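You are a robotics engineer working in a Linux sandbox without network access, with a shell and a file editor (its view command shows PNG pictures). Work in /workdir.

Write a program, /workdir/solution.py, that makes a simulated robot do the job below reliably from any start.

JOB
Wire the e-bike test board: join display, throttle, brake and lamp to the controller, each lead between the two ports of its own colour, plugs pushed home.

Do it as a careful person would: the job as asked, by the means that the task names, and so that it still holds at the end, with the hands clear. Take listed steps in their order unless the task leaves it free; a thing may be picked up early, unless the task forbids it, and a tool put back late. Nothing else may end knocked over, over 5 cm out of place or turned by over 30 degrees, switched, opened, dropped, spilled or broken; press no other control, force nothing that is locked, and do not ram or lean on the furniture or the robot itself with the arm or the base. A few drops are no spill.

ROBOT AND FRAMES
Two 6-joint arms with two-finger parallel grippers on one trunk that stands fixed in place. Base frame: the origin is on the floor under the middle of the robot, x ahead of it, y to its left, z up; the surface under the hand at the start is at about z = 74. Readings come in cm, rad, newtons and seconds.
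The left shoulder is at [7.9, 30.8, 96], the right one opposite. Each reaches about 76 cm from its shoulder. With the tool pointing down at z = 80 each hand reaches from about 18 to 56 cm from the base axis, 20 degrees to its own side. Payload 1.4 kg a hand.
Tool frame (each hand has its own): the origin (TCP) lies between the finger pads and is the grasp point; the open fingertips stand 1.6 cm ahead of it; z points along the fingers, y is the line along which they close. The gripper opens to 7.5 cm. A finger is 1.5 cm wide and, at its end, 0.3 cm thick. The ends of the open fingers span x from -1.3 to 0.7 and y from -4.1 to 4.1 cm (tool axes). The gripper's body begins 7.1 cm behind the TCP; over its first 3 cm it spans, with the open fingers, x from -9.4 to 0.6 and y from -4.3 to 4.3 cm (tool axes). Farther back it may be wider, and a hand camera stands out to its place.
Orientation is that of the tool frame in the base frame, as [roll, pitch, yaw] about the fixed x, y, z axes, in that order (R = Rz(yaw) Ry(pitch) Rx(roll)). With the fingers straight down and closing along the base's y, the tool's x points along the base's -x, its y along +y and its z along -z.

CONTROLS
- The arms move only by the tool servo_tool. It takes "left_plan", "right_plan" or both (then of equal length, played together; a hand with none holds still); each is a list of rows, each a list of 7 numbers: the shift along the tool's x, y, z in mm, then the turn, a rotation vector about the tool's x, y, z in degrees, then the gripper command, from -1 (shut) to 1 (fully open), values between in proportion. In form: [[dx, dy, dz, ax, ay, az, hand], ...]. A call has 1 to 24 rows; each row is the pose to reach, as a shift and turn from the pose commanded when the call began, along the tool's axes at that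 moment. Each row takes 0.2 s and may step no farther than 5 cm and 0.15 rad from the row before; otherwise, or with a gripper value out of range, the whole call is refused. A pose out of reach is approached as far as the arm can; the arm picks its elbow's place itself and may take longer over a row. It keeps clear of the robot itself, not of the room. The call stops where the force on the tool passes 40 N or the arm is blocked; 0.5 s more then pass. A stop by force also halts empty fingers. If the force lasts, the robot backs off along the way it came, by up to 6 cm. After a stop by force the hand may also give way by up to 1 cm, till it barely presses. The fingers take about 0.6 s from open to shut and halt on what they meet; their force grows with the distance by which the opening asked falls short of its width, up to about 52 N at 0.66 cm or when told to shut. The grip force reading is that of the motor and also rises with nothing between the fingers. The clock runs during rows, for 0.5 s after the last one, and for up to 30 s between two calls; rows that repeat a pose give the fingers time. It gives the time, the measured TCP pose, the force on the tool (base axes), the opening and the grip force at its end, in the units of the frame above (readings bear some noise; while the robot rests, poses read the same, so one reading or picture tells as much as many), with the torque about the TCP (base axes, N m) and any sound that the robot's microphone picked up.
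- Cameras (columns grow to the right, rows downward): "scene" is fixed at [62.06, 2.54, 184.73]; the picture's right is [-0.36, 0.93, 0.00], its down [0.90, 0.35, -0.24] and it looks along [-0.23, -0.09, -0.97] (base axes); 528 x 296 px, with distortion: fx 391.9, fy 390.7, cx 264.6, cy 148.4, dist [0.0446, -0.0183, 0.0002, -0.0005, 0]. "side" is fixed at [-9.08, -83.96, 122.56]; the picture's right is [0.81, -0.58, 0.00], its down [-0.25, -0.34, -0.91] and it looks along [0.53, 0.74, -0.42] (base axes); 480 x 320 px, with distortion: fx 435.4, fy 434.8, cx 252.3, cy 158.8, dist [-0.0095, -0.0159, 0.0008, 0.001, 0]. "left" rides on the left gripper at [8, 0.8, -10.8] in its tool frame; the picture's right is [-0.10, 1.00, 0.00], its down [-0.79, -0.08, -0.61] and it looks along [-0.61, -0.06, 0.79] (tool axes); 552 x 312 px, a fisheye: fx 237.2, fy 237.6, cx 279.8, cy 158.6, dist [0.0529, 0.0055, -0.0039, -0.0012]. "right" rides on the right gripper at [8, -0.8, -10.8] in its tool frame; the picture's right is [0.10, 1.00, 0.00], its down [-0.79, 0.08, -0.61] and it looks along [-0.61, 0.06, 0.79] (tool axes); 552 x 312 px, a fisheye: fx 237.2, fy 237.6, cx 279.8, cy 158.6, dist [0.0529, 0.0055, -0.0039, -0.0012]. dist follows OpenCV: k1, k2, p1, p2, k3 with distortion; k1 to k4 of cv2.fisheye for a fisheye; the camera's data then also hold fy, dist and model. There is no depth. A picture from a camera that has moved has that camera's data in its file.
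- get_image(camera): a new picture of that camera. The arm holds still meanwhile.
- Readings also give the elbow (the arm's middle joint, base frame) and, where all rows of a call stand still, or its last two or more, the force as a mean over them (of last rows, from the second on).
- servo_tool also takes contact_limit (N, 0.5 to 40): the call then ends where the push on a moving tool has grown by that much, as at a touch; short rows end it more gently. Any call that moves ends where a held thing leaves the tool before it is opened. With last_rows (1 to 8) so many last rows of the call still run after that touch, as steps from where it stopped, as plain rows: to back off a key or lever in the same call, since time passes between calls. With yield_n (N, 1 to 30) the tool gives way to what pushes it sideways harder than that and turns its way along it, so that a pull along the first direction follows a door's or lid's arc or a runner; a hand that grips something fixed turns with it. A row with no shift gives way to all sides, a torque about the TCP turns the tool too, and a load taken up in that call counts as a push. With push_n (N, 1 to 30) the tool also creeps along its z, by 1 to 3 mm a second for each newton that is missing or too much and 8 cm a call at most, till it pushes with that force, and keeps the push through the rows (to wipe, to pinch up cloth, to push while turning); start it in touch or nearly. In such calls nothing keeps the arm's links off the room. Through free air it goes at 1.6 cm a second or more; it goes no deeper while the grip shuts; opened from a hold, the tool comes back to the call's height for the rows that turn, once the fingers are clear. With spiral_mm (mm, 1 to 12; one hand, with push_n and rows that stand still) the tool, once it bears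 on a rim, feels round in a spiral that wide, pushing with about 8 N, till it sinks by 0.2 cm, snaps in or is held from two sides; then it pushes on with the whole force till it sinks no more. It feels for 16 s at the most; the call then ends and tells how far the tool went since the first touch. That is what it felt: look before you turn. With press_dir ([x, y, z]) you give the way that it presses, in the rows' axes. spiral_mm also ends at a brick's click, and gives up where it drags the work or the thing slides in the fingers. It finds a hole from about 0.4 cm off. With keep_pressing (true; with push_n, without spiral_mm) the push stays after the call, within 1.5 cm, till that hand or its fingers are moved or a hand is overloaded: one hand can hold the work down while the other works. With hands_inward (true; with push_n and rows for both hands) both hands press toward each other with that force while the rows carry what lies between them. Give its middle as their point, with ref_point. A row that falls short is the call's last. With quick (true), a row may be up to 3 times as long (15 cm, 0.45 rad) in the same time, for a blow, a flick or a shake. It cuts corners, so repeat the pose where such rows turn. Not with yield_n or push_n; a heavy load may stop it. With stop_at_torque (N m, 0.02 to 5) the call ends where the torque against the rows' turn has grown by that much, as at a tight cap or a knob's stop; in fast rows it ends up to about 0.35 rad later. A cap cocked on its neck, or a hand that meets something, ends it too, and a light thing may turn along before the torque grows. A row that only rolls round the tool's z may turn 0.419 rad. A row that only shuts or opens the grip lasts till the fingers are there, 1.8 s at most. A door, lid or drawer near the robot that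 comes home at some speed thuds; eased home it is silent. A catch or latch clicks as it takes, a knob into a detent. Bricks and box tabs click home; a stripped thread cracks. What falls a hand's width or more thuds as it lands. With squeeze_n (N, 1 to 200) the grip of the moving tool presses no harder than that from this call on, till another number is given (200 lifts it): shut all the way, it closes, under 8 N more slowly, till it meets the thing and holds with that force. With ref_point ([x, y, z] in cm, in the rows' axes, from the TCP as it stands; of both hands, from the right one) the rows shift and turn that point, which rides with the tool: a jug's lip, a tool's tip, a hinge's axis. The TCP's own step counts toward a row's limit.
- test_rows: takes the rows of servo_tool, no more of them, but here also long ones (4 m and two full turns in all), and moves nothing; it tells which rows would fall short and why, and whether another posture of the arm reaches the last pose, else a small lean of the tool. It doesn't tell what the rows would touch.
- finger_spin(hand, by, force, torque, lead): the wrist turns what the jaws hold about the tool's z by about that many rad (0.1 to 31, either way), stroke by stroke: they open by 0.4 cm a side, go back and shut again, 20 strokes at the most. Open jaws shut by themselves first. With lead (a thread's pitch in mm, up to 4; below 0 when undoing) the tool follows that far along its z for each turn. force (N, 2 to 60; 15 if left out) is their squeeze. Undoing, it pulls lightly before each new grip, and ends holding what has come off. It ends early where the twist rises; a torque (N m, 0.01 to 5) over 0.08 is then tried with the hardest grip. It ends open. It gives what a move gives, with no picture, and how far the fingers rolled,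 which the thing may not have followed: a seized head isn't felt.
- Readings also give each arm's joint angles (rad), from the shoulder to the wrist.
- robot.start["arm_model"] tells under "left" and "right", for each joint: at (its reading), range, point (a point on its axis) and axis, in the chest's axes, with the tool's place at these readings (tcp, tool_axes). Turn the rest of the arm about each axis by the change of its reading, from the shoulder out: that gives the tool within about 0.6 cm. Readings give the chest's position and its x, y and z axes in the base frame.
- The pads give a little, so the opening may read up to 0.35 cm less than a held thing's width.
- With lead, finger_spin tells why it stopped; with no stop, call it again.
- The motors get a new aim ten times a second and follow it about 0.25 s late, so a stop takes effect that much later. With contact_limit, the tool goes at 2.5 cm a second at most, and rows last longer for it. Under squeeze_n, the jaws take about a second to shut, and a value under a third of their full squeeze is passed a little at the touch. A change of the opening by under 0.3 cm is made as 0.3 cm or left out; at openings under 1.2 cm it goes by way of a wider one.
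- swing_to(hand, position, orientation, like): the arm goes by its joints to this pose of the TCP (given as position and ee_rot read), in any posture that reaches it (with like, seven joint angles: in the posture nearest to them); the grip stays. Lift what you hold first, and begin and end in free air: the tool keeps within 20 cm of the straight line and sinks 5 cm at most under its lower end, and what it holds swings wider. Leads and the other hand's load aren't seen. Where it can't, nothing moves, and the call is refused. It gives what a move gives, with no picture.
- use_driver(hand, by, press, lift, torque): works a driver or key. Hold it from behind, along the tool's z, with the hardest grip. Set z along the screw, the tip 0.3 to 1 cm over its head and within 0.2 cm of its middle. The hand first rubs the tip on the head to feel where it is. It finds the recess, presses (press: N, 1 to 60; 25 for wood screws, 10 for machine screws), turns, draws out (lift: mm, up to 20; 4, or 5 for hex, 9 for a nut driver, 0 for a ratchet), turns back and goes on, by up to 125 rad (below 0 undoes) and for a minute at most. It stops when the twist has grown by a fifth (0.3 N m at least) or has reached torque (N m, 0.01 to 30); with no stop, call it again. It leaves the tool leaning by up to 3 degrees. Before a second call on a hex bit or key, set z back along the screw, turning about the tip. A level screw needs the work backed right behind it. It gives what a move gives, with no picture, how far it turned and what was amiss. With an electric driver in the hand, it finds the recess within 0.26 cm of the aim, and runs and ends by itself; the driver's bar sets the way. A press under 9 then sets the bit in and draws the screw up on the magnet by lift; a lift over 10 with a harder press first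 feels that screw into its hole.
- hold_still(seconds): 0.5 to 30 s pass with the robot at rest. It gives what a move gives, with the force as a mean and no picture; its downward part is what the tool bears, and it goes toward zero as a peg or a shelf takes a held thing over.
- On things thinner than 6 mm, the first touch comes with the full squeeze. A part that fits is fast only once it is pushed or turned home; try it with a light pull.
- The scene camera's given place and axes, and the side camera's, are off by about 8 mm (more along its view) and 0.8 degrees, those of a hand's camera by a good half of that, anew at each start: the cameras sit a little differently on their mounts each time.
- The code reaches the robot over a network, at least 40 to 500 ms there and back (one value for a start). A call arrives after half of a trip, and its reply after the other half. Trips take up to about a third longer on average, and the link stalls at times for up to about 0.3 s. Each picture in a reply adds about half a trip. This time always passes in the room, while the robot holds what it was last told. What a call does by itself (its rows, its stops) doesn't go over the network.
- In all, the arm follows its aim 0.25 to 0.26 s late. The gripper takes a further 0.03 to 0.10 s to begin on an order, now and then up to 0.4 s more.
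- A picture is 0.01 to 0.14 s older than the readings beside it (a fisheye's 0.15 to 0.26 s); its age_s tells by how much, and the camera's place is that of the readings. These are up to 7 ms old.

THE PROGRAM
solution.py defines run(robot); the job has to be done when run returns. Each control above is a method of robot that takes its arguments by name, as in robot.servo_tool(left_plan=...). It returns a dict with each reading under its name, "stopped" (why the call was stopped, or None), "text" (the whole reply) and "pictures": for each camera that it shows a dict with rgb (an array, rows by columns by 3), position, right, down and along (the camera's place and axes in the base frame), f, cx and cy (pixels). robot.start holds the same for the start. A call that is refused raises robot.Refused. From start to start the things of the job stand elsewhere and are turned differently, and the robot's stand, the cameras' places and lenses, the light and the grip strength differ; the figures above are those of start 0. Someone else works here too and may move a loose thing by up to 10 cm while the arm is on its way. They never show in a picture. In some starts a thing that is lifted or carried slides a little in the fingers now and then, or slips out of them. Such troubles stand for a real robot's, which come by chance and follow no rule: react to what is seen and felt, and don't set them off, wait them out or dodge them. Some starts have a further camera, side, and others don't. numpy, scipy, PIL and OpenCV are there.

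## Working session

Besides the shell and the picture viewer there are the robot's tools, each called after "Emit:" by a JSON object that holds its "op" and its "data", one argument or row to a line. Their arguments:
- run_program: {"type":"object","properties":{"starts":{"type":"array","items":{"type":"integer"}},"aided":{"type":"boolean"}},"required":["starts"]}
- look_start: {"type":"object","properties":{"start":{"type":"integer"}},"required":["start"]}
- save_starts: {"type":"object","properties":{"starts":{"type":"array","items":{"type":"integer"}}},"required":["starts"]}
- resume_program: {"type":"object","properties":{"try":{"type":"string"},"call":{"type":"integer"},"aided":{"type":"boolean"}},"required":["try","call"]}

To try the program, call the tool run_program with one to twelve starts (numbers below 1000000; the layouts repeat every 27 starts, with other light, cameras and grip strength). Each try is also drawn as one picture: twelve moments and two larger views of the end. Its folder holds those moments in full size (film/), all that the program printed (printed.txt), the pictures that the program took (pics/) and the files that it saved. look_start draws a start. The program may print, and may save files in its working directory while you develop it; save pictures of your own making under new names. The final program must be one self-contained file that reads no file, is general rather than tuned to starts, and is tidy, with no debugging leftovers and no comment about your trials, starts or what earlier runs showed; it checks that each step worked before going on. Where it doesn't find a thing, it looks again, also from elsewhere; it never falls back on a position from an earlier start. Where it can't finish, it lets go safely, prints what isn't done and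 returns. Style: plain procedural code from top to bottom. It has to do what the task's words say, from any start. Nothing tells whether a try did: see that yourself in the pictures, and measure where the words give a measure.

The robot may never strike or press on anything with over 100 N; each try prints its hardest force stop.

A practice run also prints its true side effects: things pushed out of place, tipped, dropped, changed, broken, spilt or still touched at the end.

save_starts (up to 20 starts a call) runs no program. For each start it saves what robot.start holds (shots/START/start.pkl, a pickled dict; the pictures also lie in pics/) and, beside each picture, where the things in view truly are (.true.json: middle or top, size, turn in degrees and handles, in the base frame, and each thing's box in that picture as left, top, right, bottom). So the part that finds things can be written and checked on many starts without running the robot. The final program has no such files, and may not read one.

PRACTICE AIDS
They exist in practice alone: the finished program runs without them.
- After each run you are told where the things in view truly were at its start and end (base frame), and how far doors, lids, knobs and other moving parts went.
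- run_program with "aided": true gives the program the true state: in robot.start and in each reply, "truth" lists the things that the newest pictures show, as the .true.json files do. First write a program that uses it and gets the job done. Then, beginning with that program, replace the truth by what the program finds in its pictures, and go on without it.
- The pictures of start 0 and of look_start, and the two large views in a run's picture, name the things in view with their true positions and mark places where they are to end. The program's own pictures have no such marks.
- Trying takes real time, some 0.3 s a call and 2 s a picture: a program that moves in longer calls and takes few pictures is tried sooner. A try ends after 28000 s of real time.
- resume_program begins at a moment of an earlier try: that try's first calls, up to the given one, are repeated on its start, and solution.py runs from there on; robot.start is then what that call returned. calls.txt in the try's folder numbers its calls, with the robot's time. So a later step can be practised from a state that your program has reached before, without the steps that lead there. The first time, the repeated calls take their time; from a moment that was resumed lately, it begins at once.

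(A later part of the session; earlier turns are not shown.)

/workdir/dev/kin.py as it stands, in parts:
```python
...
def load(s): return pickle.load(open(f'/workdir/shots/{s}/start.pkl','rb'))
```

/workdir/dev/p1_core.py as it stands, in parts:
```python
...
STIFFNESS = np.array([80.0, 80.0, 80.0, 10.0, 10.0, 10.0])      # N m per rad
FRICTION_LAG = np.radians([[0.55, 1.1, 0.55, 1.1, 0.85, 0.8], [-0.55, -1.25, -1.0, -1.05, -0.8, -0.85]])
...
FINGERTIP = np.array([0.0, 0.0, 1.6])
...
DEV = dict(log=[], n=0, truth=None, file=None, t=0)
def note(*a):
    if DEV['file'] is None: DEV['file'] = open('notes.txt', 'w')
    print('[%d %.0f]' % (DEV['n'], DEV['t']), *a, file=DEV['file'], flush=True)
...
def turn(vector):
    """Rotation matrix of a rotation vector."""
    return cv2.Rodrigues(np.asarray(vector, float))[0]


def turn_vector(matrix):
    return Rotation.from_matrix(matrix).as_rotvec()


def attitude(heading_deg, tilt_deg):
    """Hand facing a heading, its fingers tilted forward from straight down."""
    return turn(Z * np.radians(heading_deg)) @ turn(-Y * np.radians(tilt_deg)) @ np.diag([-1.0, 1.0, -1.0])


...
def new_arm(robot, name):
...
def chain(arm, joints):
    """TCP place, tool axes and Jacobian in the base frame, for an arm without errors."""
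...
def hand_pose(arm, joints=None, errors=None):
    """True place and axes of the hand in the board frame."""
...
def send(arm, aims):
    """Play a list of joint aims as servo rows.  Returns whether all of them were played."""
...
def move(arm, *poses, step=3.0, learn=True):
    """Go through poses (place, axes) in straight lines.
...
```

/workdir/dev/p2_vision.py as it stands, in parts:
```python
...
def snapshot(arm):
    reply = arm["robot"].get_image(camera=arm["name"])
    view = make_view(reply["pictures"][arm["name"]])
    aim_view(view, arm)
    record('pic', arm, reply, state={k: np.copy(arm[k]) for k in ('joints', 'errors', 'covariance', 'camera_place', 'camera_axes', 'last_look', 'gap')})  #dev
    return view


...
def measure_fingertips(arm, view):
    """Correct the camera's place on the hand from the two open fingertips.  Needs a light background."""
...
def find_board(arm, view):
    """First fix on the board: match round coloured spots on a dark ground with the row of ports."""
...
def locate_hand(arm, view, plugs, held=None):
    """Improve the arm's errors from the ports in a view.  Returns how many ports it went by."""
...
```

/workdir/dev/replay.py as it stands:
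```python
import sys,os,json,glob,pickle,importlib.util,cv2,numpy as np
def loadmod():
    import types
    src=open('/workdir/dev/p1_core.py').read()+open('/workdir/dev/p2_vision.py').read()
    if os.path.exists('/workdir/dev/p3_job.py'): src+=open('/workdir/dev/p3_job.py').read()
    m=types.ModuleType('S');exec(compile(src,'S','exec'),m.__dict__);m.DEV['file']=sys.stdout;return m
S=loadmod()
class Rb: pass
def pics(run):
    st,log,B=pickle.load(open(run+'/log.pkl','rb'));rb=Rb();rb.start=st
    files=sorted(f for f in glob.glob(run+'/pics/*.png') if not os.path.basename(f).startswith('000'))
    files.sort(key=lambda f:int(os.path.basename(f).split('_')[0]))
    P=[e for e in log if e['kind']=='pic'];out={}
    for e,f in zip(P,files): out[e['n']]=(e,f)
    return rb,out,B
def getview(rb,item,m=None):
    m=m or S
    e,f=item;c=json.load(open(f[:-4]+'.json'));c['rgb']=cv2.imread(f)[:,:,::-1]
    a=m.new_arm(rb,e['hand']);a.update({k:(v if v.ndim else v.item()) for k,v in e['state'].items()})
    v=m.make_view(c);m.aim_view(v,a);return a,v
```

View /workdir/runs/016_start12/film.png

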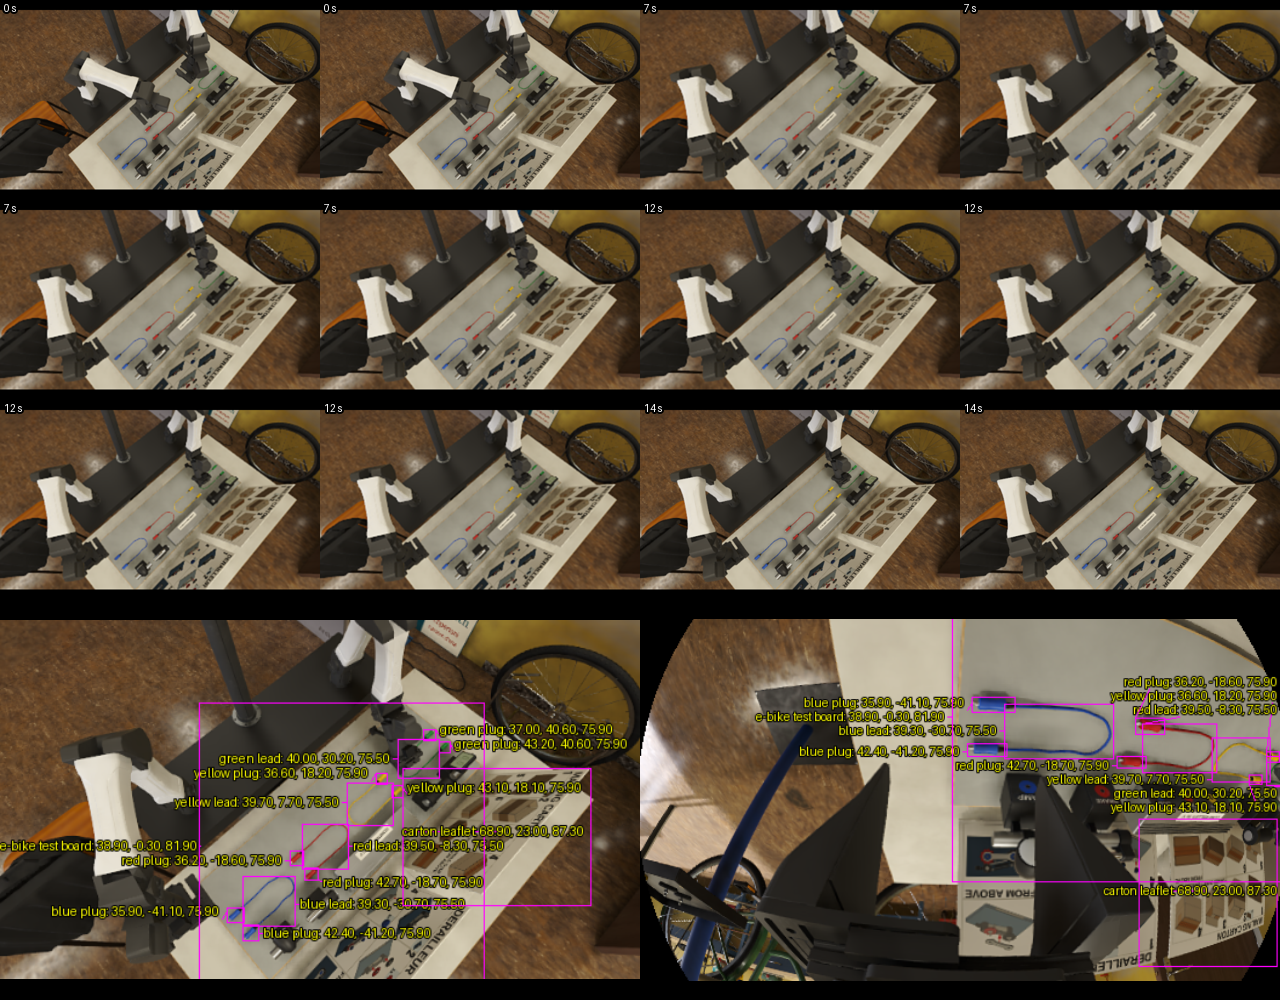

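```bash
cd /workdir/dev; cat > t_head.py <<'EOF'


def run(robot):
    tr = robot.start.get('truth')
    if tr:
        tr = tr['things'] if isinstance(tr, dict) else tr
        pl = np.array([t['centre'] for t in tr if 'plug' in t['name']])
        d = pl[pl[:, 1] > pl[:, 1].mean()].mean(0) - pl[pl[:, 1] < pl[:, 1].mean()].mean(0); RB = turn(Z * np.arctan2(-d[0], d[1]))
        DEV['B'] = (pl.mean(0) * [1, 1, 0] - RB @ [.75, 0, -75.2], RB); note(DEV['B'][0])
    try: main(robot)
    finally: pickle.dump((robot.start, DEV['log'], DEV.get('B')), open('log.pkl', 'wb'))

def survey(a):
    s = a['side']
    move(a, (np.array([27, s * 20, 88.]), attitude(0, 5)))
    note(measure_fingertips(a, snapshot(a)))
    move(a, (np.array([31, s * 16, 88.]), attitude(0, 32)))
    v = snapshot(a); note(find_board(a, v)); locate_hand(a, v, [])
    move(a, (np.array([0, s * 17, 7.]), attitude(0, 38))); locate_hand(a, snapshot(a), [])
    move(a, (np.array([-9, s * 30, 16.]), attitude(0, 18))); v = snapshot(a); locate_hand(a, v, [])
    return v
EOF
cat > t_block.py <<'EOF'

def main(robot):
    L, R = arms = [new_arm(robot, n) for n in ('left', 'right')]
    for a in arms: move(a, (np.array([25, a['side'] * 38, 97.]), attitude(0, 10)))
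    a = L; survey(a); a['opening'] = 0.0
    def at(spot, Rr): return np.array(spot, float) - Rr @ FINGERTIP, Rr
    move(a, at((1, 31, 10), attitude(0, 40)))
    for tilt, top in ((56, 5.5), (48, 3.5), (42, 1.9)):
        Rr = attitude(0, tilt); move(a, at((1, 31, top + 2), Rr)); locate_hand(a, snapshot(a), [])
        for z in np.arange(top, -.6, -.4):
            ok = move(a, at((1, 31, z), Rr), learn=False); p, Rh = hand_pose(a); f = a['reply']['left_force']
            note(tilt, '%.1f' % z, p + Rh @ FINGERTIP, 'cam', p + Rh @ a['camera_place'], f, a['reply']['left_torque'])
            if not ok or f[2] > 15: break
        move(a, at((1, 31, 8), Rr))
    move(a, at((1, 25, 14), attitude(0, 50)))
    spot = np.array([10.5, 9, 6.])
    for name, Rr in (('pitch', attitude(-55, 58)), ('both', attitude(0, 58)), ('side', turn(X * np.radians(-20)) @ attitude(15, 52))):
        move(a, at(spot + [-1, 0, 6], Rr)); move(a, at(spot + Z * 1.5, Rr))
        for d in (.3, -.4):
            if not move(a, at(spot + Z * d, Rr), learn=False) or 'reach' in a['reply']['text']: return
        q = a['joints'].copy(); pp, RR, J = chain(a, q); note(np.degrees(q), hand_pose(a)[0])
        for F in (6, 12, 18, 20, 22, 24, 26, 28, 30, 32, 34, 36, 38):
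            f = -Z * F; aim = q + J.T @ np.r_[f, np.cross(RR @ FINGERTIP, f)] / 100 / STIFFNESS; before = a['joints']
            ok = send(a, [aim] * 3); p1, R1, _ = chain(a, aim); p0, R0, _ = chain(a, before)
            if F >= 18: note(name, F, np.degrees(aim - before), '%.1f cm %.1f deg' % (np.linalg.norm(p1 - p0), np.degrees(np.linalg.norm(turn_vector(R1 @ R0.T)))), a['reply'].get('left_force'), hand_pose(a)[0])
            if not ok: break
            if 'reach' in a['reply']['text']: send(a, [q]); return
        else: send(a, [q])
        move(a, at(spot + [-1, 0, 6], Rr))
EOF
cat p1_core.py p2_vision.py t_head.py t_block.py > ../solution.py
```

```text
(no output)
```

Emit:
{"op": "run_program", "data": {
  "starts": [12],
  "aided": true
}}

```text
start 12: the program ran to its end; ended at 153 s after 92 calls; force stops 0; side effects: none; picture: runs/017_start12/film.png
truly, at the start (base frame, cm): green lead middle [40.0, 30.2, 75.5]; green plug middle [43.4, 40.6, 75.9], turned -1.0 degrees; green plug middle [36.9, 40.6, 75.9], turned -1.0 degrees; yellow lead middle [39.7, 7.7, 75.5]; yellow plug middle [43.1, 18.1, 75.9], turned -1.0 degrees; yellow plug middle [36.6, 18.2, 75.9], turned -1.0 degrees; red lead middle [39.5, -8.3, 75.5]; red plug middle [42.7, -18.7, 75.9], turned 179.0 degrees; red plug middle [36.2, -18.6, 75.9], turned 179.0 degrees; blue lead middle [39.3, -30.7, 75.5]; blue plug middle [42.4, -41.2, 75.9], turned 179.0 degrees; blue plug middle [35.9, -41.1, 75.9], turned 179.0 degrees; e-bike test board middle [38.9, -0.2, 81.9], turned -91.0 degrees; carton leaflet middle [68.9, 23.0, 87.3], turned -90.0 degrees; derailleur leaflet middle [68.9, -23.0, 87.3], turned -90.0 degrees
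truly, at the end (base frame, cm): green lead middle [40.0, 30.2, 75.5]; green plug middle [43.4, 40.6, 75.9], turned -1.0 degrees; green plug middle [36.9, 40.6, 75.9], turned -1.0 degrees; yellow lead middle [39.7, 7.7, 75.5]; yellow plug middle [43.1, 18.1, 75.9], turned -1.0 degrees; yellow plug middle [36.6, 18.2, 75.9], turned -1.0 degrees; red lead middle [39.5, -8.3, 75.5]; red plug middle [42.7, -18.7, 75.9], turned 179.0 degrees; red plug middle [36.2, -18.6, 75.9], turned 179.0 degrees; blue lead middle [39.3, -30.7, 75.5]; blue plug middle [42.4, -41.2, 75.9], turned 179.0 degrees; blue plug middle [35.9, -41.1, 75.9], turned 179.0 degrees; e-bike test board middle [38.9, -0.2, 81.9], turned -91.0 degrees; carton leaflet middle [68.9, 23.0, 87.3], turned -90.0 degrees; derailleur leaflet middle [68.9, -23.0, 87.3], turned -90.0 degrees
```

```bash
cd /workdir; cat $(ls -d runs/* | tail -1)/notes.txt | cut -c1-260
```

```text
[0 0] [38.9  -0.25 75.2 ]
[4 9] tips [224.25 144.25 349.25 132.75] [  7.53   0.35 -10.07] [0.09]
[4 9] True
[6 12] board 10 8 [38.31 -0.68 75.27 -0.04] 0.2529837306669265
[6 12] True
[6 12] locate 8 shift [-0.06 -0.01 -0.12] [ 0.07 -0.47  0.03] res 0.16
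[8 14] locate 7 shift [ 0.18 -0.38 -0.04] [-0.23  0.21 -0.19] res 0.18
[10 18] locate 8 shift [-0.2   0.06  0.07] [-0.15 -0.32  0.3 ] res 0.22
[13 22] locate 6 shift [-0.01 -0.12 -0.2 ] [-0.15  0.26 -0.06] res 0.17
[14 24] 56 5.5 [ 0.57 31.04  5.19] cam [-13.31  31.45   5.64] [-0.5, 0.0, -0.5] [-0.01, 0.04, 0.0]
[15 26] 56 5.1 [ 1.25 31.17  5.4 ] cam [-12.64  31.5    5.54] [0.1, -0.5, -0.1] [0.03, 0.04, 0.05]
[16 28] 56 4.7 [ 0.61 31.22  4.46] cam [-13.27  31.48   4.83] [-1.0, 0.1, -1.8] [0.04, 0.0, 0.01]
[17 29] 56 4.3 [ 1.16 31.07  4.44] cam [-12.73  31.41   4.62] [0.8, 0.4, -0.7] [0.0, 0.01, 0.07]
[18 31] 56 3.9 [ 0.86 31.1   3.97] cam [-13.03  31.43   4.27] [-1.4, -0.7, 3.1] [-0.01, 0.11, 0.0]
[19 32] 56 3.5 [ 1.16 31.11  3.55] cam [-12.73  31.43   3.74] [0.4, -0.8, -1.5] [0.0, -0.03, 0.0]
[20 34] 56 3.1 [ 0.79 31.12  3.11] cam [-13.1   31.42   3.43] [-0.5, -1.2, 2.2] [-0.03, 0.11, -0.01]
[21 35] 56 2.7 [ 1.12 31.11  2.84] cam [-12.77  31.42   3.04] [0.2, 0.1, 1.5] [-0.01, 0.02, 0.04]
[22 37] 56 2.3 [ 1.23 31.12  2.52] cam [-12.66  31.45   2.65] [0.3, -1.2, 0.8] [-0.01, -0.01, 0.08]
[23 38] 56 1.9 [ 1.14 31.14  2.1 ] cam [-12.75  31.44   2.3 ] [-0.2, -0.8, 2.5] [0.02, 0.03, 0.02]
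[24 40] 56 1.5 [ 1.16 31.14  1.63] cam [-12.73  31.44   1.81] [-0.7, -2.0, 0.2] [0.01, -0.02, 0.02]
[25 42] 56 1.1 [ 1.16 31.12  1.28] cam [-12.73  31.45   1.44] [0.4, -0.4, -0.7] [0.03, -0.05, 0.03]
[26 43] 56 0.7 [ 1.21 31.14  0.97] cam [-12.68  31.44   1.09] [0.7, -0.6, 3.3] [-0.02, 0.04, 0.05]
[27 45] 56 0.3 [ 1.24 31.11  0.58] cam [-12.65  31.42   0.69] [1.0, -0.5, 1.8] [0.0, 0.01, 0.01]
[28 46] 56 -0.1 [ 1.04 31.11  0.1 ] cam [-12.85  31.44   0.32] [0.9, -0.5, 5.8] [-0.01, 1.41, -0.03]
[29 48] 56 -0.5 [ 1.07 31.15  0.1 ] cam [-12.82  31.46   0.29] [-2.1, -0.9, 23.8] [-0.01, 4.5, -0.08]
[32 52] locate 6 shift [ 0.01 -0.03  0.02] [-0.05  0.02  0.04] res 0.19
[33 54] 48 3.5 [ 0.65 31.12  3.15] cam [-13.04  31.49   5.48] [-1.2, 1.0, -1.6] [0.04, 0.01, 0.01]
[34 56] 48 3.1 [ 1.28 31.11  3.31] cam [-12.46  31.43   5.36] [2.2, 0.1, 0.2] [0.0, 0.04, 0.01]
[35 57] 48 2.7 [ 0.62 31.09  2.47] cam [-13.09  31.43   4.73] [-1.9, 0.5, -0.7] [0.01, -0.06, 0.0]
[36 59] 48 2.3 [ 1.37 31.05  2.58] cam [-12.37  31.4    4.63] [-0.1, 0.5, 0.3] [0.03, -0.02, -0.01]
[37 60] 48 1.9 [ 0.68 31.16  1.72] cam [-13.03  31.47   3.96] [-1.5, -1.1, -1.3] [0.0, -0.09, -0.01]
[38 62] 48 1.5 [ 1.33 31.02  1.69] cam [-12.41  31.41   3.75] [0.0, -0.5, 0.4] [0.0, -0.05, 0.03]
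[39 63] 48 1.1 [ 0.82 31.04  1.04] cam [-12.89  31.4    3.22] [-2.7, 0.1, -0.3] [-0.02, -0.08, 0.02]
[40 65] 48 0.7 [ 1.48 31.13  1.03] cam [-12.27  31.47   3.04] [0.8, 0.3, 0.5] [-0.02, -0.01, 0.03]
[41 67] 48 0.3 [ 0.63 31.06  0.17] cam [-13.08  31.42   2.44] [-1.5, -1.5, 1.1] [-0.01, 0.02, 0.06]
[42 68] 48 -0.1 [ 1.54 31.02  0.31] cam [-12.2   31.38   2.32] [0.7, 0.0, 1.1] [-0.02, -0.03, 0.03]
[43 70] 48 -0.5 [ 1.28 31.02 -0.03] cam [-12.48  31.4    1.9 ] [-2.4, -1.0, 1.4] [-0.01, -0.05, 0.0]
[46 74] locate 6 shift [ 0.04 -0.06  0.03] [ 0.04  0.02 -0.04] res 0.22
[47 76] 42 1.9 [ 0.41 31.12  1.48] cam [-12.95  31.43   5.3 ] [-2.8, -0.8, -1.6] [0.0, -0.02, 0.02]
[48 77] 42 1.5 [ 1.32 30.95  1.68] cam [-12.13  31.37   5.15] [0.4, -0.3, -1.2] [-0.05, -0.07, 0.0]
[49 79] 42 1.1 [ 0.74 30.99  1.06] cam [-12.67  31.39   4.69] [-2.7, -1.3, 1.3] [0.01, 0.02, 0.0]
[50 80] 42 0.7 [ 1.46 31.04  0.95] cam [-11.98  31.42   4.46] [1.7, 1.3, 1.1] [-0.02, 0.05, -0.01]
[51 82] 42 0.3 [ 0.68 30.98  0.26] cam [-12.7   31.36   3.97] [-1.2, -0.1, 1.2] [-0.01, -0.02, 0.03]
[52 83] 42 -0.1 [ 1.32 31.    0.13] cam [-12.13  31.39   3.59] [0.0, 0.0, 2.9] [0.01, -0.01, 0.04]
[53 85] 42 -0.5 [ 1.26 31.07 -0.04] cam [-12.23  31.42   3.31] [-4.9, -0.4, 2.8] [0.0, -0.09, 0.05]
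[59 97] [ 16.5   29.68 123.47 -26.7   56.38 -24.58] [9.88 9.95 7.05]
[62 102] pitch 18 [ 0.11  5.6   4.14 16.54  4.91  0.16] 13.9 cm 26.8 deg [-0.5, 0.3, 16.7] [ 9.45 10.38  6.29]
[63 104] pitch 20 [ 0.23  6.2   4.33 18.22  5.44  0.12] 15.0 cm 29.3 deg [0.3, -0.4, 18.5] [ 9.28 10.33  6.11]
[64 105] pitch 22 [ 0.11  6.75  4.69 20.    6.02  0.14] 16.3 cm 32.0 deg [0.6, -0.6, 20.7] [ 9.32 10.41  6.11]
[65 106] pitch 24 [ 0.23  7.41  5.16 21.91  6.61  0.15] 17.9 cm 35.1 deg [-0.4, -2.2, 21.5] [ 9.01 10.41  5.83]
[66 108] pitch 26 [ 0.11  7.95  5.63 23.01  7.19  0.17] 19.0 cm 37.3 deg [0.7, -0.6, 23.4] [ 8.84 10.46  5.6 ]
[67 110] TEXT ['stopped in row 3 (left hand): the arm was blocked (hand on something outside); the commanded pose is now the measured one']
[67 110] pitch 28 [ 0.11  8.44  5.99 24.74  7.77  0.19] 20.2 cm 40.0 deg [-2.2, 0.4, 4.3] [ 9.16 10.39  6.88]
[72 120] [ 35.12  30.02 125.02 -31.23 117.91  19.19] [9.71 8.54 6.84]
[75 124] both 18 [-0.17  5.17  4.73 18.23 -3.93 -0.53] 14.9 cm 28.6 deg [-1.3, 0.8, 19.6] [9.34 8.49 5.91]
[76 126] both 20 [-0.17  5.61  4.81 20.15 -4.34 -0.65] 16.0 cm 31.1 deg [0.2, -0.5, 20.7] [9.39 8.42 5.86]
[77 127] both 22 [-0.17  6.11  5.52 22.07 -4.68 -0.67] 17.7 cm 34.3 deg [0.7, -0.5, 20.7] [9.28 8.49 5.46]
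[78 128] both 24 [-0.17  6.26  6.   24.11 -5.15 -0.68] 18.9 cm 37.0 deg [0.5, 0.2, 22.5] [9.2  8.51 5.37]
[79 130] TEXT ['stopped in row 3 (left hand): the arm was blocked (hand on something outside); the commanded pose is now the measured one']
[79 130] both 26 [-0.17  6.93  6.48 25.86 -5.49 -0.7 ] 20.4 cm 39.9 deg [-1.7, 0.9, 3.8] [9.35 8.71 6.67]
[84 140] [ 30.19  28.07 121.7  -19.6  110.12  43.89] [10.17  8.62  7.1 ]
[87 144] side 18 [-0.11  4.68  5.03 19.36 -1.92 -1.68] 15.6 cm 29.7 deg [-1.8, 1.4, 19.0] [10.21  8.32  6.2 ]
[88 146] side 20 [-0.11  5.08  5.3  21.25 -2.   -1.86] 16.9 cm 32.3 deg [-1.1, 0.2, 19.5] [10.11  8.37  6.11]
[89 147] side 22 [-0.11  5.75  5.69 23.14 -2.25 -2.05] 18.4 cm 35.3 deg [0.8, 0.5, 21.4] [10.02  8.39  5.86]
[90 148] side 24 [-0.11  6.15  6.19 25.08 -2.39 -2.24] 19.8 cm 38.2 deg [0.2, -0.3, 22.0] [9.87 8.47 5.52]
[91 150] TEXT ['stopped in row 3 (left hand): the arm was blocked (hand on something outside); the commanded pose is now the measured one']
[91 150] side 26 [-0.11  6.48  6.69 26.86 -2.64 -2.42] 21.0 cm 40.9 deg [-2.4, 0.8, 4.3] [10.09  8.59  6.83]
```

```bash
cd /workdir/dev; cat > /tmp/a.py <<'EOF'
from replay import *
for run in ('013_start12','017_start12'):
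    st,log,B=pickle.load(open('../runs/'+run+'/log.pkl','rb'));rb=Rb();rb.start=st
    a=S.new_arm(rb,'left'); last=None
    for e in log:
        if e['kind']=='move' and e['hand']=='left':
            q=np.array(e['r']['left_joint angles'])[S.JOINTS]
            ref=last if e['r']['stopped'] else q
            p1,R1,_=S.chain(a,e['aim']);p0,R0,_=S.chain(a,ref)
            d=np.linalg.norm(p1-p0)
            if d>(12 if run[2]=='3' else 18): print(e['n'],np.degrees(e['aim']-ref),p1-p0,'%.1f %.1f'%(d,np.degrees(np.linalg.norm(S.turn_vector(R1@R0.T)))),e['r']['stopped'],e['r']['left_force'], np.degrees(q))
            last=q
print(a['points'],a['axes'],a['tcp'],a['zero'])
EOF
PYTHONPATH=. python3 /tmp/a.py
```

```text
Traceback (most recent call last):
  File "/tmp/a.py", line 1, in <module>
    from replay import *
  File "/workdir/dev/replay.py", line 1, in <module>
    import sys,os,json,glob,pickle,importlib.util,cv2,numpy as np
ModuleNotFoundError: No module named 'cv2'
```

```bash
cd /workdir/dev; echo $PYTHONPATH; cp /tmp/a.py _a.py; python3 _a.py
```

```text
55 [ -2.66  -0.25  -5.56 -16.57   6.67  -0.73] [ 9.24 -0.55  7.99] 12.2 23.8 None [-21.3, 2.5, 0.6] [ 31.11  28.07 121.58  -6.47 108.    23.89]
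57 [ -3.09  -0.58  -6.45 -19.78   7.75  -0.81] [10.62 -0.47  9.96] 14.6 28.4 None [-25.9, 2.8, 0.6] [ 31.    28.19 121.41  -6.47 108.12  23.89]
59 [ -3.51  -0.9   -7.11 -22.96   8.92  -0.68] [11.75 -0.23 11.86] 16.7 32.9 None [-28.0, 3.8, 0.8] [ 30.88  28.3  121.18  -6.59 108.12  23.72]
61 [ -3.76  -1.48  -7.41 -26.13   9.96  -0.6 ] [12.53  0.03 13.84] 18.7 37.2 None [-30.8, 3.1, 1.4] [ 30.6   28.71 120.49  -6.7  108.17  23.61]
63 [ -4.53  -1.31  -9.09 -29.16  10.83  -0.95] [13.91  0.46 16.01] 21.2 41.8 stopped in row 3 (left hand): the arm was blocked; the commanded pose is now the measured one [-1.0, -0.6, 1.2] [ 30.88  28.82 120.21  -5.21 107.6   23.78]
65 [ -4.74  -1.87  -8.66 -34.4   12.75  -1.01] [14.83  0.73 18.03] 23.4 47.5 stopped in row 9 (left hand): the arm was blocked; the commanded pose is now the measured one [-1.3, -1.8, 0.0] [ 30.88  28.71 120.32  -5.61 107.49  23.38]
67 [ -5.18  -2.03  -9.78 -37.03  13.96  -0.59] [15.54  1.2  20.12] 25.5 51.9 stopped in row 10 (left hand): the arm was blocked; the commanded pose is now the measured one [1.4, -4.3, -3.3] [ 30.71  28.42 120.78  -6.47 107.37  23.32]
69 [ -3.06  -0.86  -6.55 -22.03   8.64  -0.18] [11.14 -0.41 11.17] 15.8 31.4 None [-30.4, 4.8, 3.9] [ 30.48  28.71 120.32  -6.42 107.72  23.09]
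66 [ 0.11  7.78  5.52 22.83  7.19  0.17] [-13.69   5.96 -11.23] 18.7 36.9 None [0.7, -0.6, 23.4] [ 16.39  30.48 124.1  -24.81  56.78 -24.52]
67 [ 0.11  8.44  5.99 24.74  7.77  0.19] [-15.03   6.52 -11.75] 20.2 40.0 stopped in row 3 (left hand): the arm was blocked (hand on something outside); the commanded pose is now the measured one [-2.2, 0.4, 4.3] [ 16.27  28.71 124.22 -24.69  56.49 -24.58]
78 [-0.17  6.26  6.   23.83 -5.03 -0.68] [-13.03   7.71 -11.13] 18.8 36.7 None [0.5, 0.2, 22.5] [ 35.29  31.8  124.79 -30.6  117.4   19.71]
79 [-0.17  6.93  6.48 25.86 -5.49 -0.7 ] [-14.35   8.48 -11.71] 20.4 39.9 stopped in row 3 (left hand): the arm was blocked (hand on something outside); the commanded pose is now the measured one [-1.7, 0.9, 3.8] [ 35.18  29.68 125.31 -30.19 117.91  19.48]
89 [-0.11  5.47  5.69 23.08 -2.14 -2.05] [-13.12   7.15 -10.28] 18.1 35.0 None [0.8, 0.5, 21.4] [ 30.31  30.08 121.52 -20.63 109.49  43.89]
90 [-0.11  5.8   6.19 24.85 -2.39 -2.24] [-14.36   7.8  -10.52] 19.4 37.7 None [0.2, -0.3, 22.0] [ 30.31  30.42 121.52 -20.4  109.49  43.89]
91 [-0.11  6.48  6.69 26.86 -2.64 -2.42] [-15.74   8.53 -11.02] 21.0 40.9 stopped in row 3 (left hand): the arm was blocked (hand on something outside); the commanded pose is now the measured one [-2.4, 0.8, 4.3] [ 30.19  28.42 121.81 -19.88 109.89  43.89]
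[[  6.    30.02  91.9 ]
 [  7.74  29.04  95.99]
 [ 12.63  26.32 121.79]
 [ 34.64  14.02 121.26]
 [ 38.12  12.08 113.88]
 [ 34.66  13.95 110.33]] [[ 0.    0.   -1.  ]
 [ 0.49  0.87  0.  ]
 [ 0.49  0.87  0.  ]
 [ 0.49  0.87  0.  ]
 [ 0.87 -0.49  0.  ]
 [ 0.    0.01  1.  ]] [30.23 13.82 97.25] [0.51 0.21 1.62 1.31 1.56 0.49]
```

```bash
cd /workdir/dev; cat > _a.py <<'EOF'
from replay import *
run='017_start12'
st,log,B=pickle.load(open('../runs/'+run+'/log.pkl','rb'));rb=Rb();rb.start=st
a=S.new_arm(rb,'left'); last=None
mid=S.FRICTION_LAG.mean(0)
for e in log:
    if e['kind']=='move' and e['hand']=='left':
        q=np.array(e['r']['left_joint angles'])[S.JOINTS]
        if last is not None and (e['n']<22 or 29<e['n']<55): print(e['n'],'want',np.degrees(e['aim']-mid-last),'err',np.degrees(q-(e['aim']-mid)))
        last=q
EOF
python3 _a.py; grep -n -i "hold\|TEXT" ../runs/013_start12/notes.txt | cut -c1-250 | head -30
```

```text
3 want [ 44.16  15.34   9.27 -18.9    5.37  43.51] err [ 0.24  0.07 -0.04 -0.23 -0.1  -0.31]
5 want [ 12.12  -8.55  11.07 -24.77  15.97   8.59] err [ 0.09  0.24 -0.7   0.36 -0.15  0.12]
7 want [ -8.26  18.48  -0.77 -26.88  -3.04 -10.52] err [-0.05 -0.26 -0.49  0.81  0.06  0.32]
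9 want [-26.64 -23.17  -5.93  46.05 -15.8  -22.03] err [ 0.28 -0.73 -0.08  0.36  0.1   0.26]
11 want [ -2.22   9.53  11.96 -42.65  -1.37  -2.07] err [ 0.1   0.44 -0.05  0.26  0.23  0.06]
12 want [ -0.55   1.99  20.04 -38.87  -1.05   0.14] err [ 0.26 -0.15 -0.27  0.82  0.25  0.31]
14 want [-0.59  6.8   1.94 -9.57 -0.39 -0.44] err [-0.21 -0.1   0.3   0.58 -0.41 -0.13]
15 want [ 0.21  1.66 -0.08 -2.36  0.41  0.13] err [-0.21 -0.4  -0.44  0.35 -0.07 -0.01]
16 want [ 0.21  1.99  0.64 -2.14  0.07  0.01] err [-0.1   0.02  0.45 -0.03  0.39 -0.01]
17 want [ 0.1   1.6  -0.28 -1.76 -0.39  0.01] err [-0.04 -0.06 -0.29  0.04 -0.01  0.16]
18 want [ 0.04  1.7   0.44 -1.83  0.01 -0.16] err [-0.04 -0.61  0.02  0.74  0.1   0.04]
19 want [ 0.04  2.28  0.1  -2.53 -0.1  -0.04] err [-0.1   0.3  -0.27 -0.34 -0.01  0.16]
20 want [ 0.1   1.39  0.36 -1.44  0.01 -0.16] err [-0.1  -0.48  0.16  0.52  0.1   0.16]
21 want [ 0.1   2.18 -0.1  -2.29 -0.1  -0.16] err [-0.04 -0.18 -0.25  0.17  0.1   0.16]
30 want [  0.1  -32.19  -2.53  35.04  -0.1   -0.04] err [-0.1  -0.69 -0.16 -0.26  0.1   0.04]
31 want [ 0.4   7.22 -5.73  7.89  0.3  -0.17] err [-0.34 -0.23  0.29 -0.1   0.1   0.17]
33 want [ 0.41  6.34  1.01 -7.34 -0.12 -0.26] err [-0.18  0.19  0.42 -0.28  0.12 -0.31]
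34 want [ 0.18  1.09 -0.21 -1.2  -0.12  0.31] err [-0.18 -0.23 -0.19 -0.4   0.12  0.09]
35 want [ 0.18  1.54  0.37 -1.1  -0.12 -0.09] err [-0.18 -0.11  0.71 -0.56  0.12 -0.03]
36 want [ 0.18  1.44 -0.55 -0.93 -0.12  0.03] err [-0.07 -0.35 -0.37 -0.15  0.12  0.09]
37 want [ 0.07  1.7   0.51 -1.34 -0.12 -0.09] err [-0.3  -0.09  0.64 -0.61  0.12 -0.03]
38 want [ 0.3   1.46 -0.52 -0.88 -0.12  0.03] err [-0.07 -0.14 -0.29 -0.38  0.   -0.03]
39 want [ 0.07  1.53  0.38 -1.1  -0.    0.03] err [-0.07 -0.15  0.48 -0.62  0.12 -0.03]
40 want [ 0.07  1.56 -0.4  -0.86 -0.12  0.03] err [-0.18 -0.35 -0.46 -0.23  0.12 -0.03]
41 want [ 0.18  1.77  0.5  -1.23 -0.12  0.03] err [-0.18 -0.28  0.58 -0.2   0.   -0.03]
42 want [ 0.18  1.7  -0.56 -1.25 -0.    0.03] err [-0.01 -0.62 -0.65  0.28  0.12  0.09]
43 want [ 0.01  2.05  0.65 -1.72 -0.12 -0.09] err [-0.01 -0.85  0.33 -0.86  0.12 -0.03]
44 want [  0.01 -25.43  -5.16  31.98  -0.12   0.03] err [-0.18  0.16 -0.11 -0.98  0.12 -0.03]
45 want [ 0.35 10.87 -2.53 -1.36  0.18 -0.03] err [-0.35 -0.1   0.01 -0.87 -0.06  0.03]
47 want [ 0.3   5.49  1.31 -5.73  0.01 -0.02] err [-0.3   0.13  0.7  -0.35  0.16  0.02]
48 want [ 0.3   1.01 -0.52 -0.98 -0.16 -0.02] err [-0.18 -0.09 -0.17 -0.74 -0.3   0.02]
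49 want [ 0.18  1.25  0.33 -0.58  0.3  -0.02] err [-0.3  -0.39  0.58 -0.51 -0.3   0.02]
50 want [ 0.3   1.57 -0.44 -0.81  0.3  -0.02] err [-0.3  -0.14 -0.71  0.01 -0.24  0.02]
51 want [ 0.3   1.33  0.83 -1.32  0.24 -0.02] err [-0.18 -0.47  0.37  0.12 -0.13  0.02]
52 want [ 0.18  1.68 -0.27 -1.43  0.13 -0.02] err [-0.18 -0.24 -0.13 -0.69 -0.13  0.02]
53 want [ 0.18  1.46  0.21 -0.61  0.13 -0.02] err [-0.3  -0.89  0.42 -1.05 -0.13  0.02]
54 want [  0.3  -20.87  -6.31  28.7    0.13  -0.02] err [-0.12 -0.1  -0.22 -0.11 -0.01  0.14]
45:[32 56] TEXT ["right hand out of reach, approached as far as the arm can: row 11 (row 11: the arm would meet the robot's body; short by 0.6 cm and 0.0 rad)"]
46:[33 57] TEXT ["right hand out of reach, approached as far as the arm can: row 1 (row 1: the arm would meet the robot's body; short by 1.3 cm and 0.035 rad)"]
47:[34 58] hold [0, 0, -8] [-14.28  -9.1    1.53] [3.1, 1.6, -1.8]
48:[35 60] hold [0, 0, -16] [-15.38 -10.11   1.28] [1.6, 0.1, 1.1]
49:[36 61] hold [0, 0, -25] [-17.08 -11.95   0.43] [0.3, -0.5, 2.1]
50:[37 62] TEXT ["right hand out of reach, approached as far as the arm can: row 2 (row 2: the arm would meet the robot's body; short by 0.4 cm and 0.017 rad)"]
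51:[37 62] hold [-5, 0, -25] [-19.63 -12.81   0.47] [1.4, -0.3, 2.8]
52:[38 63] TEXT ["right hand out of reach, approached as far as the arm can: row 1 (row 1: the arm would meet the robot's body; short by 1.7 cm and 0.07 rad)"]
53:[38 63] hold [-10, 0, -25] [-19.83 -12.85   0.47] [0.7, -0.6, 2.4]
65:[47 75] holder [0.8, 1.2, 1.7]
69:[49 77] holder [0.9, -0.4, 0.5]
73:[51 78] holder [0.7, -0.7, 1.7]
77:[53 80] holder [-0.1, -0.3, 1.1]
81:[55 82] holder [0.7, -0.7, 1.6]
85:[57 84] holder [0.5, -0.6, 1.3]
89:[59 86] holder [2.2, 0.5, 1.7]
92:[61 88] TEXT ['heard: snap']
94:[61 88] holder [0.0, -1.4, 1.6]
97:[63 90] TEXT ['stops so far: 1', 'stopped in row 3 (left hand): the arm was blocked; the commanded pose is now the measured one']
123:[63 90] holder [1.1, 0.4, -0.4]
126:[65 93] TEXT ['stops so far: 2', 'stopped in row 9 (left hand): the arm was blocked; the commanded pose is now the measured one']
152:[65 93] holder [-0.6, 0.3, 0.4]
155:[67 96] TEXT ['stops so far: 3', 'stopped in row 10 (left hand): the arm was blocked; the commanded pose is now the measured one']
181:[67 96] holder [0.0, 0.6, -0.4]
184:[69 99] TEXT ['stops so far: 3']
188:[71 101] TEXT ['stops so far: 3']
192:[73 103] TEXT ['stops so far: 3']
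195:[75 106] TEXT ['stops so far: 3']
196:[76 108] TEXT ['stops so far: 3']
197:[77 112] TEXT ['stops so far: 3']
```

```bash
cd /workdir/dev; cat > _a.py <<'EOF'
from replay import *
from scipy.spatial.transform import Rotation as Ro
run='017_start12'
st,log,B=pickle.load(open('../runs/'+run+'/log.pkl','rb'));rb=Rb();rb.start=st
a=S.new_arm(rb,'left'); D=[]
for e in log:
    r=e['r']
    if 'left_joint angles' not in r: continue
    q=np.array(r['left_joint angles'])[S.JOINTS]
    p,R,_=S.chain(a,q); R2=Ro.from_euler('xyz',r['left_ee_rot']).as_matrix()
    D.append(np.r_[p-r['left_position'],np.degrees(S.turn_vector(R@R2.T))])
    if 29<e['n']<38: print(e['n'],e['kind'],r['left_joint angles'],r['left_position'],r['left_ee_rot'],D[-1])
print(np.std(D,0),np.mean(D,0))
print(log[40]['r']['text'])
EOF
python3 _a.py
```

```text
30 move [-0.045, -0.075, 0.0, 2.819, -0.623, 1.513, -0.051] [39.24, 30.78, 85.77] [3.117, 1.021, 3.091] [-0.03 -0.01 -0.01  0.02 -0.03 -0.07]
31 move [-0.044, 0.047, 0.0, 2.724, -0.487, 1.52, -0.051] [38.98, 30.78, 82.65] [3.135, 0.859, 3.107] [0.01 0.07 0.02 0.06 0.01 0.11]
33 move [-0.04, 0.161, 0.0, 2.749, -0.62, 1.52, -0.061] [38.85, 30.77, 80.44] [3.123, 0.852, 3.089] [ 0.02 -0.02  0.02  0.01 -0.04  0.02]
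34 move [-0.04, 0.176, 0.0, 2.742, -0.648, 1.52, -0.054] [39.44, 30.76, 80.59] [3.128, 0.871, 3.096] [ 0.02 -0.01  0.02 -0.01 -0.1   0.1 ]
35 move [-0.04, 0.201, 0.0, 2.761, -0.677, 1.52, -0.056] [38.84, 30.71, 79.8] [3.129, 0.859, 3.096] [-0.02  0.02 -0.02  0.05  0.07  0.07]
36 move [-0.038, 0.22, 0.0, 2.745, -0.696, 1.52, -0.054] [39.5, 30.7, 79.87] [3.128, 0.873, 3.094] [ 0.04 -0.02  0.03 -0.   -0.04  0.1 ]
37 move [-0.042, 0.248, 0.0, 2.765, -0.73, 1.52, -0.056] [38.87, 30.74, 79.06] [3.129, 0.861, 3.098] [ 0.01  0.06 -0.01  0.06  0.07  0.07]
[0.03 0.03 0.03 0.04 0.06 0.07] [-0.    0.02  0.   -0.   -0.01  0.01]
time_s: 66.6
left_position: [38.86, 30.72, 77.52]
left_ee_rot: [3.13, 0.857, 3.096]
left_force: [-1.5, -1.5, 1.1]
left_torque: [-0.01, 0.02, 0.06]
left_finger_gap: 0.0
left_finger_force: 40.3
left_joint angles: [-0.04, 0.342, 0.0, 2.77, -0.826, 1.518, -0.056]
left_elbow: [16.78, 30.39, 120.9]
right_position: [25.12, -38.28, 97.21]
right_ee_rot: [-3.131, 0.183, 3.138]
right_force: [0.1, 0.5, 0.5]
right_torque: [-0.03, 0.0, -0.07]
right_finger_gap: 7.49
right_finger_force: 0.0
right_joint angles: [-0.379, -0.251, 0.0, 2.058, 1.159, 1.515, -0.368]
right_elbow: [1.81, -28.3, 121.59]
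left joints allow a turn about the tool's z of: [2.094, -2.094]
chest position: [-0.0, 0.02, 95.99]
chest axes: [[1.0, 0.0, 0.0], [0.0, 1.0, 0.0], [0.0, 0.0, 1.0]]
```

```bash
cd /workdir; grep -v "cand\|^ *[a-z].*\.\.\.$" runs/013_start12/notes.txt | sed -n 1,92p | cut -c1-230 | grep -v "holder\|hold \|TEXT"
```

```text
[0 0] [38.9  -0.25 75.2 ]
[4 9] tips [214.75 123.75 342.75 135.25] [  6.88  -0.67 -10.08] [0.04]
[4 9] True
[6 12] board 11 8 [38.68  0.45 75.31  0.01] 1.1584646150621722
[6 12] True
[6 12] locate 8 shift [ 0.01  0.04 -0.01] [-0.04 -0.06 -0.08] res 0.12
[8 14] locate 7 shift [ 0.03  0.13 -0.19] [ 0.09 -0.    0.1 ] res 0.14
[10 18] locate 7 shift [-0.02  0.12  0.13] [ 0.34 -0.25 -0.18] res 0.17
[12 21] tips [224.   144.25 349.12 132.75] [  7.52   0.36 -10.06] [0.09]
[12 21] True
[14 24] board 12 8 [38.26 -0.75 75.26 -0.04] 0.48175089850977315
[14 24] True
[14 24] locate 8 shift [-0.1  -0.01 -0.17] [ 0.06 -0.63  0.05] res 0.19
[16 26] locate 7 shift [ 0.03 -0.4  -0.14] [-0.12  0.12 -0.12] res 0.18
[18 29] locate 8 shift [-0.29 -0.14  0.08] [-0.4  -0.27 -0.  ] res 0.27
[18 29]   fit [ 4.29 41.1   0.56] 90.9 -0.00 50
[18 29]   fit [-2.34 41.04  0.58] 90.5 0.01 55
[20 35] locate 0 shift [0. 0. 0.] [0. 0. 0.] 
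[20 35]   fit [ 3.63 41.37  0.62] 89.8 -0.00 88
[20 35]   fit [-2.96 41.5   0.6 ] 90.0 0.01 83
[20 35]   fit [ 9.44 37.18  0.9 ] -106.8 -0.19 47
[20 35] TRUE [ 4.02 40.9   0.7 ]-1.0/90 [-2.48 40.83  0.7 ]-1.0/90
[22 38] locate 0 shift [0. 0. 0.] [0. 0. 0.] 
[22 38]   fit [ 3.59 41.31  0.64] 89.9 0.00 82
[22 38]   fit [-2.98 41.43  0.66] 90.6 0.01 80
[22 38] TRUE [ 4.02 40.9   0.7 ]-1.0/90 [-2.48 40.83  0.7 ]-1.0/90
[24 41] at grasp [-0.65 -0.16  1.15] tip z -0.013357135075942272 [-2.4, 0.5, 0.0]
[25 43] gap 1.33 51.7
[26 43] locate 0 shift [0. 0. 0.] [0. 0. 0.] 
[26 43] held [-0.61 -0.04  1.19] [-0.76  0.    0.64] 60 plug [ 3.46 41.02  0.7 ] [-0.01  1.   -0.  ] tip [-5.1  32.49 -2.31] TRUE [ 3.82 40.9   0.8 ]0.0/90 [-2.48 40.83  0.7 ]-1.0/90
[29 50] locate 6 shift [ 0.09 -0.05  0.01] [0.07 0.05 0.01] res 0.14
[29 50] held [-0.6  -0.06  1.2 ] [-0.78  0.    0.62] 45 plug [ 2.95 11.23  5.24] [1.   0.   0.02] tip [-3.    0.11  2.31] TRUE [ 3.17 11.19  5.2 ]-90.0/90 [-4.48 40.3   0.7 ]177.0/90
[31 53] locate 6 shift [-0.02 -0.06 -0.03] [ 0.05  0.01 -0.04] res 0.20
[31 53] held [-0.61 -0.05  1.18] [-0.78  0.    0.62] 44 plug [ 4.57 10.98  3.08] [ 1.   -0.01  0.01] tip [-1.38 -0.17  0.1 ] TRUE [ 4.77 10.91  3.  ]-90.0/89 [-4.48 40.3   0.7 ]177.0/90
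[39 65] tip [-0.5  -0.05  0.01]
[40 66] tip [-0.42 -0.    0.15]
[41 68] tip [-0.49 -0.05  0.07]
[42 68] locate 6 shift [0.11 0.09 0.08] [-0.    0.01  0.17] res 0.18
[42 68] held [-0.62 -0.05  1.17] [-0.78  0.    0.62] 45 plug [ 5.56 11.2   3.16] [ 1. -0.  0.] tip [-0.39  0.06  0.17] TRUE [ 5.77 11.12  3.1 ]-90.0/89 [-4.48 40.3   0.7 ]177.0/90
[43 70] tip [-0.3  -0.   -0.02] [-0.4, 1.0, 1.1]
[44 71] tip [-0.1   0.09  0.05] [-1.6, 2.1, 0.9]
[45 73] tip [-0.03  0.11 -0.01] [-3.7, 2.2, 2.0]
[46 73] locate 6 shift [-0.07 -0.11 -0.01] [ 0.07 -0.   -0.18] res 0.18
[46 73] held [-0.6  -0.05  1.19] [-0.78  0.    0.62] 44 plug [ 5.84 11.12  2.97] [ 1.   -0.   -0.01] tip [-0.11 -0.01 -0.05] TRUE [ 5.97 11.02  3.  ]-90.0/91 [-4.48 40.3   0.7 ]177.0/90
[47 75] push [0. 0. 0.] -0.008526985492780165 3 tip [0.11 0.05 0.13] [-1.0, -3.7, 0.9] [-0.01, 0.07, 0.01]
[48 75] locate 6 shift [-0.15 -0.06 -0.13] [-0.12  0.23 -0.07] res 0.19
[48 75] held [-0.6  -0.06  1.19] [-0.78  0.    0.62] 38 plug [ 5.91 11.12  2.95] [ 1. -0.  0.] tip [-0.04 -0.02 -0.05] TRUE [ 6.07 11.03  2.9 ]-90.0/92 [-4.48 40.3   0.7 ]177.0/90
[49 77] push [0. 0. 0.] 0.05929069539177903 6 tip [ 0.01  0.09 -0.03] [-4.4, -2.7, -0.1] [0.04, 0.14, -0.02]
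[50 77] locate 6 shift [-0.04 -0.09  0.01] [-0.01  0.13 -0.14] res 0.17
[50 77] held [-0.6  -0.06  1.19] [-0.78  0.    0.62] 38 plug [ 5.93 11.12  2.94] [ 1. -0.  0.] tip [-0.02 -0.02 -0.05] TRUE [ 6.07 11.13  2.9 ]-90.0/92 [-4.48 40.3   0.7 ]177.0/90
[51 78] push [0. 0. 0.] 0.08190001134483219 9 tip [0.09 0.08 0.02] [-6.5, -1.3, -1.9] [0.01, 0.26, 0.01]
[52 78] locate 6 shift [-0.09 -0.07 -0.03] [-0.01  0.11 -0.16] res 0.19
[52 78] held [-0.6  -0.05  1.19] [-0.78  0.    0.62] 40 plug [ 5.96 11.13  2.96] [ 1. -0.  0.] tip [ 0.01  0.   -0.03] TRUE [ 6.17 11.13  2.9 ]-91.0/92 [-4.48 40.3   0.7 ]177.0/90
[53 80] push [0. 0. 0.] 0.11300896011973052 12 tip [0.21 0.05 0.02] [-13.7, -2.1, 1.7] [0.06, 0.23, 0.02]
[54 80] locate 6 shift [-0.1  -0.05 -0.03] [-0.    0.18 -0.04] res 0.20
[54 80] held [-0.6  -0.05  1.19] [-0.78  0.    0.62] 42 plug [ 6.07 11.13  2.95] [1.   0.   0.01] tip [ 0.12  0.   -0.03] TRUE [ 6.27 11.13  2.9 ]-91.0/92 [-4.48 40.3   0.7 ]178.0/90
[55 82] push [0. 0. 0.] 0.2237321933016844 15 tip [0.36 0.03 0.12] [-21.3, 2.5, 0.6] [0.05, 0.17, 0.05]
[56 82] locate 6 shift [-0.18 -0.03 -0.12] [ 0.02  0.27 -0.14] res 0.19
[56 82] held [-0.59 -0.05  1.2 ] [-0.78  0.    0.62] 41 plug [ 6.14 11.14  2.93] [1.   0.   0.01] tip [ 0.19  0.01 -0.05] TRUE [ 6.27 11.13  2.9 ]-91.0/92 [-4.48 40.3   0.7 ]178.0/90
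[57 84] push [0. 0. 0.] 0.29495859883789455 18 tip [0.32 0.08 0.01] [-25.9, 2.8, 0.6] [-0.1, 0.07, 0.02]
[58 84] locate 6 shift [-0.07 -0.08 -0.02] [-0.02  0.13 -0.17] res 0.15
[58 84] held [-0.6  -0.05  1.19] [-0.78  0.    0.62] 46 plug [ 6.23 11.13  2.95] [1.   0.   0.01] tip [ 0.28  0.01 -0.03] TRUE [ 6.37 11.13  2.9 ]-91.0/92 [-4.48 40.3   0.7 ]178.0/90
[59 86] push [0. 0. 0.] 0.37933615827574696 21 tip [0.47 0.01 0.06] [-28.0, 3.8, 0.8] [-0.07, 0.17, 0.03]
[60 86] locate 6 shift [-0.17 -0.02 -0.07] [ 0.09  0.21 -0.12] res 0.21
[60 86] held [-0.6  -0.04  1.19] [-0.78  0.    0.62] 42 plug [ 6.27 11.15  2.95] [ 1.   -0.    0.01] tip [ 0.32  0.01 -0.03] TRUE [ 6.47 11.13  2.9 ]-91.0/92 [-4.48 40.3   0.7 ]178.0/90
[61 88] push [0. 0. 0.] 0.42637066733312634 24 tip [0.78 0.04 0.09] [-30.8, 3.1, 1.4] [-0.09, 0.2, 0.02]
[62 88] locate 5 shift [-0.11 -0.05 -0.09] [ 0.    0.17 -0.04] res 0.18
[62 88] held [-0.59 -0.05  1.2 ] [-0.78  0.    0.62] 43 plug [ 6.66 11.14  2.94] [1.   0.   0.01] tip [ 0.71  0.02 -0.02] TRUE [ 6.87 11.14  2.9 ]-91.0/92 [-4.48 40.3   0.7 ]178.0/90
[63 90] STOPPED stopped in row 3 (left hand): the arm was blocked; the commanded pose is now the measured one time_s: 90.2
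left_position: [44.87, 10.6, 79.65]
left_ee_rot: [-3.121, 0.693, 3.126]
left_force: [-1.0, -0.6, 1.2]
left_mean force: [-34.97, 3.22, 0.57]
```

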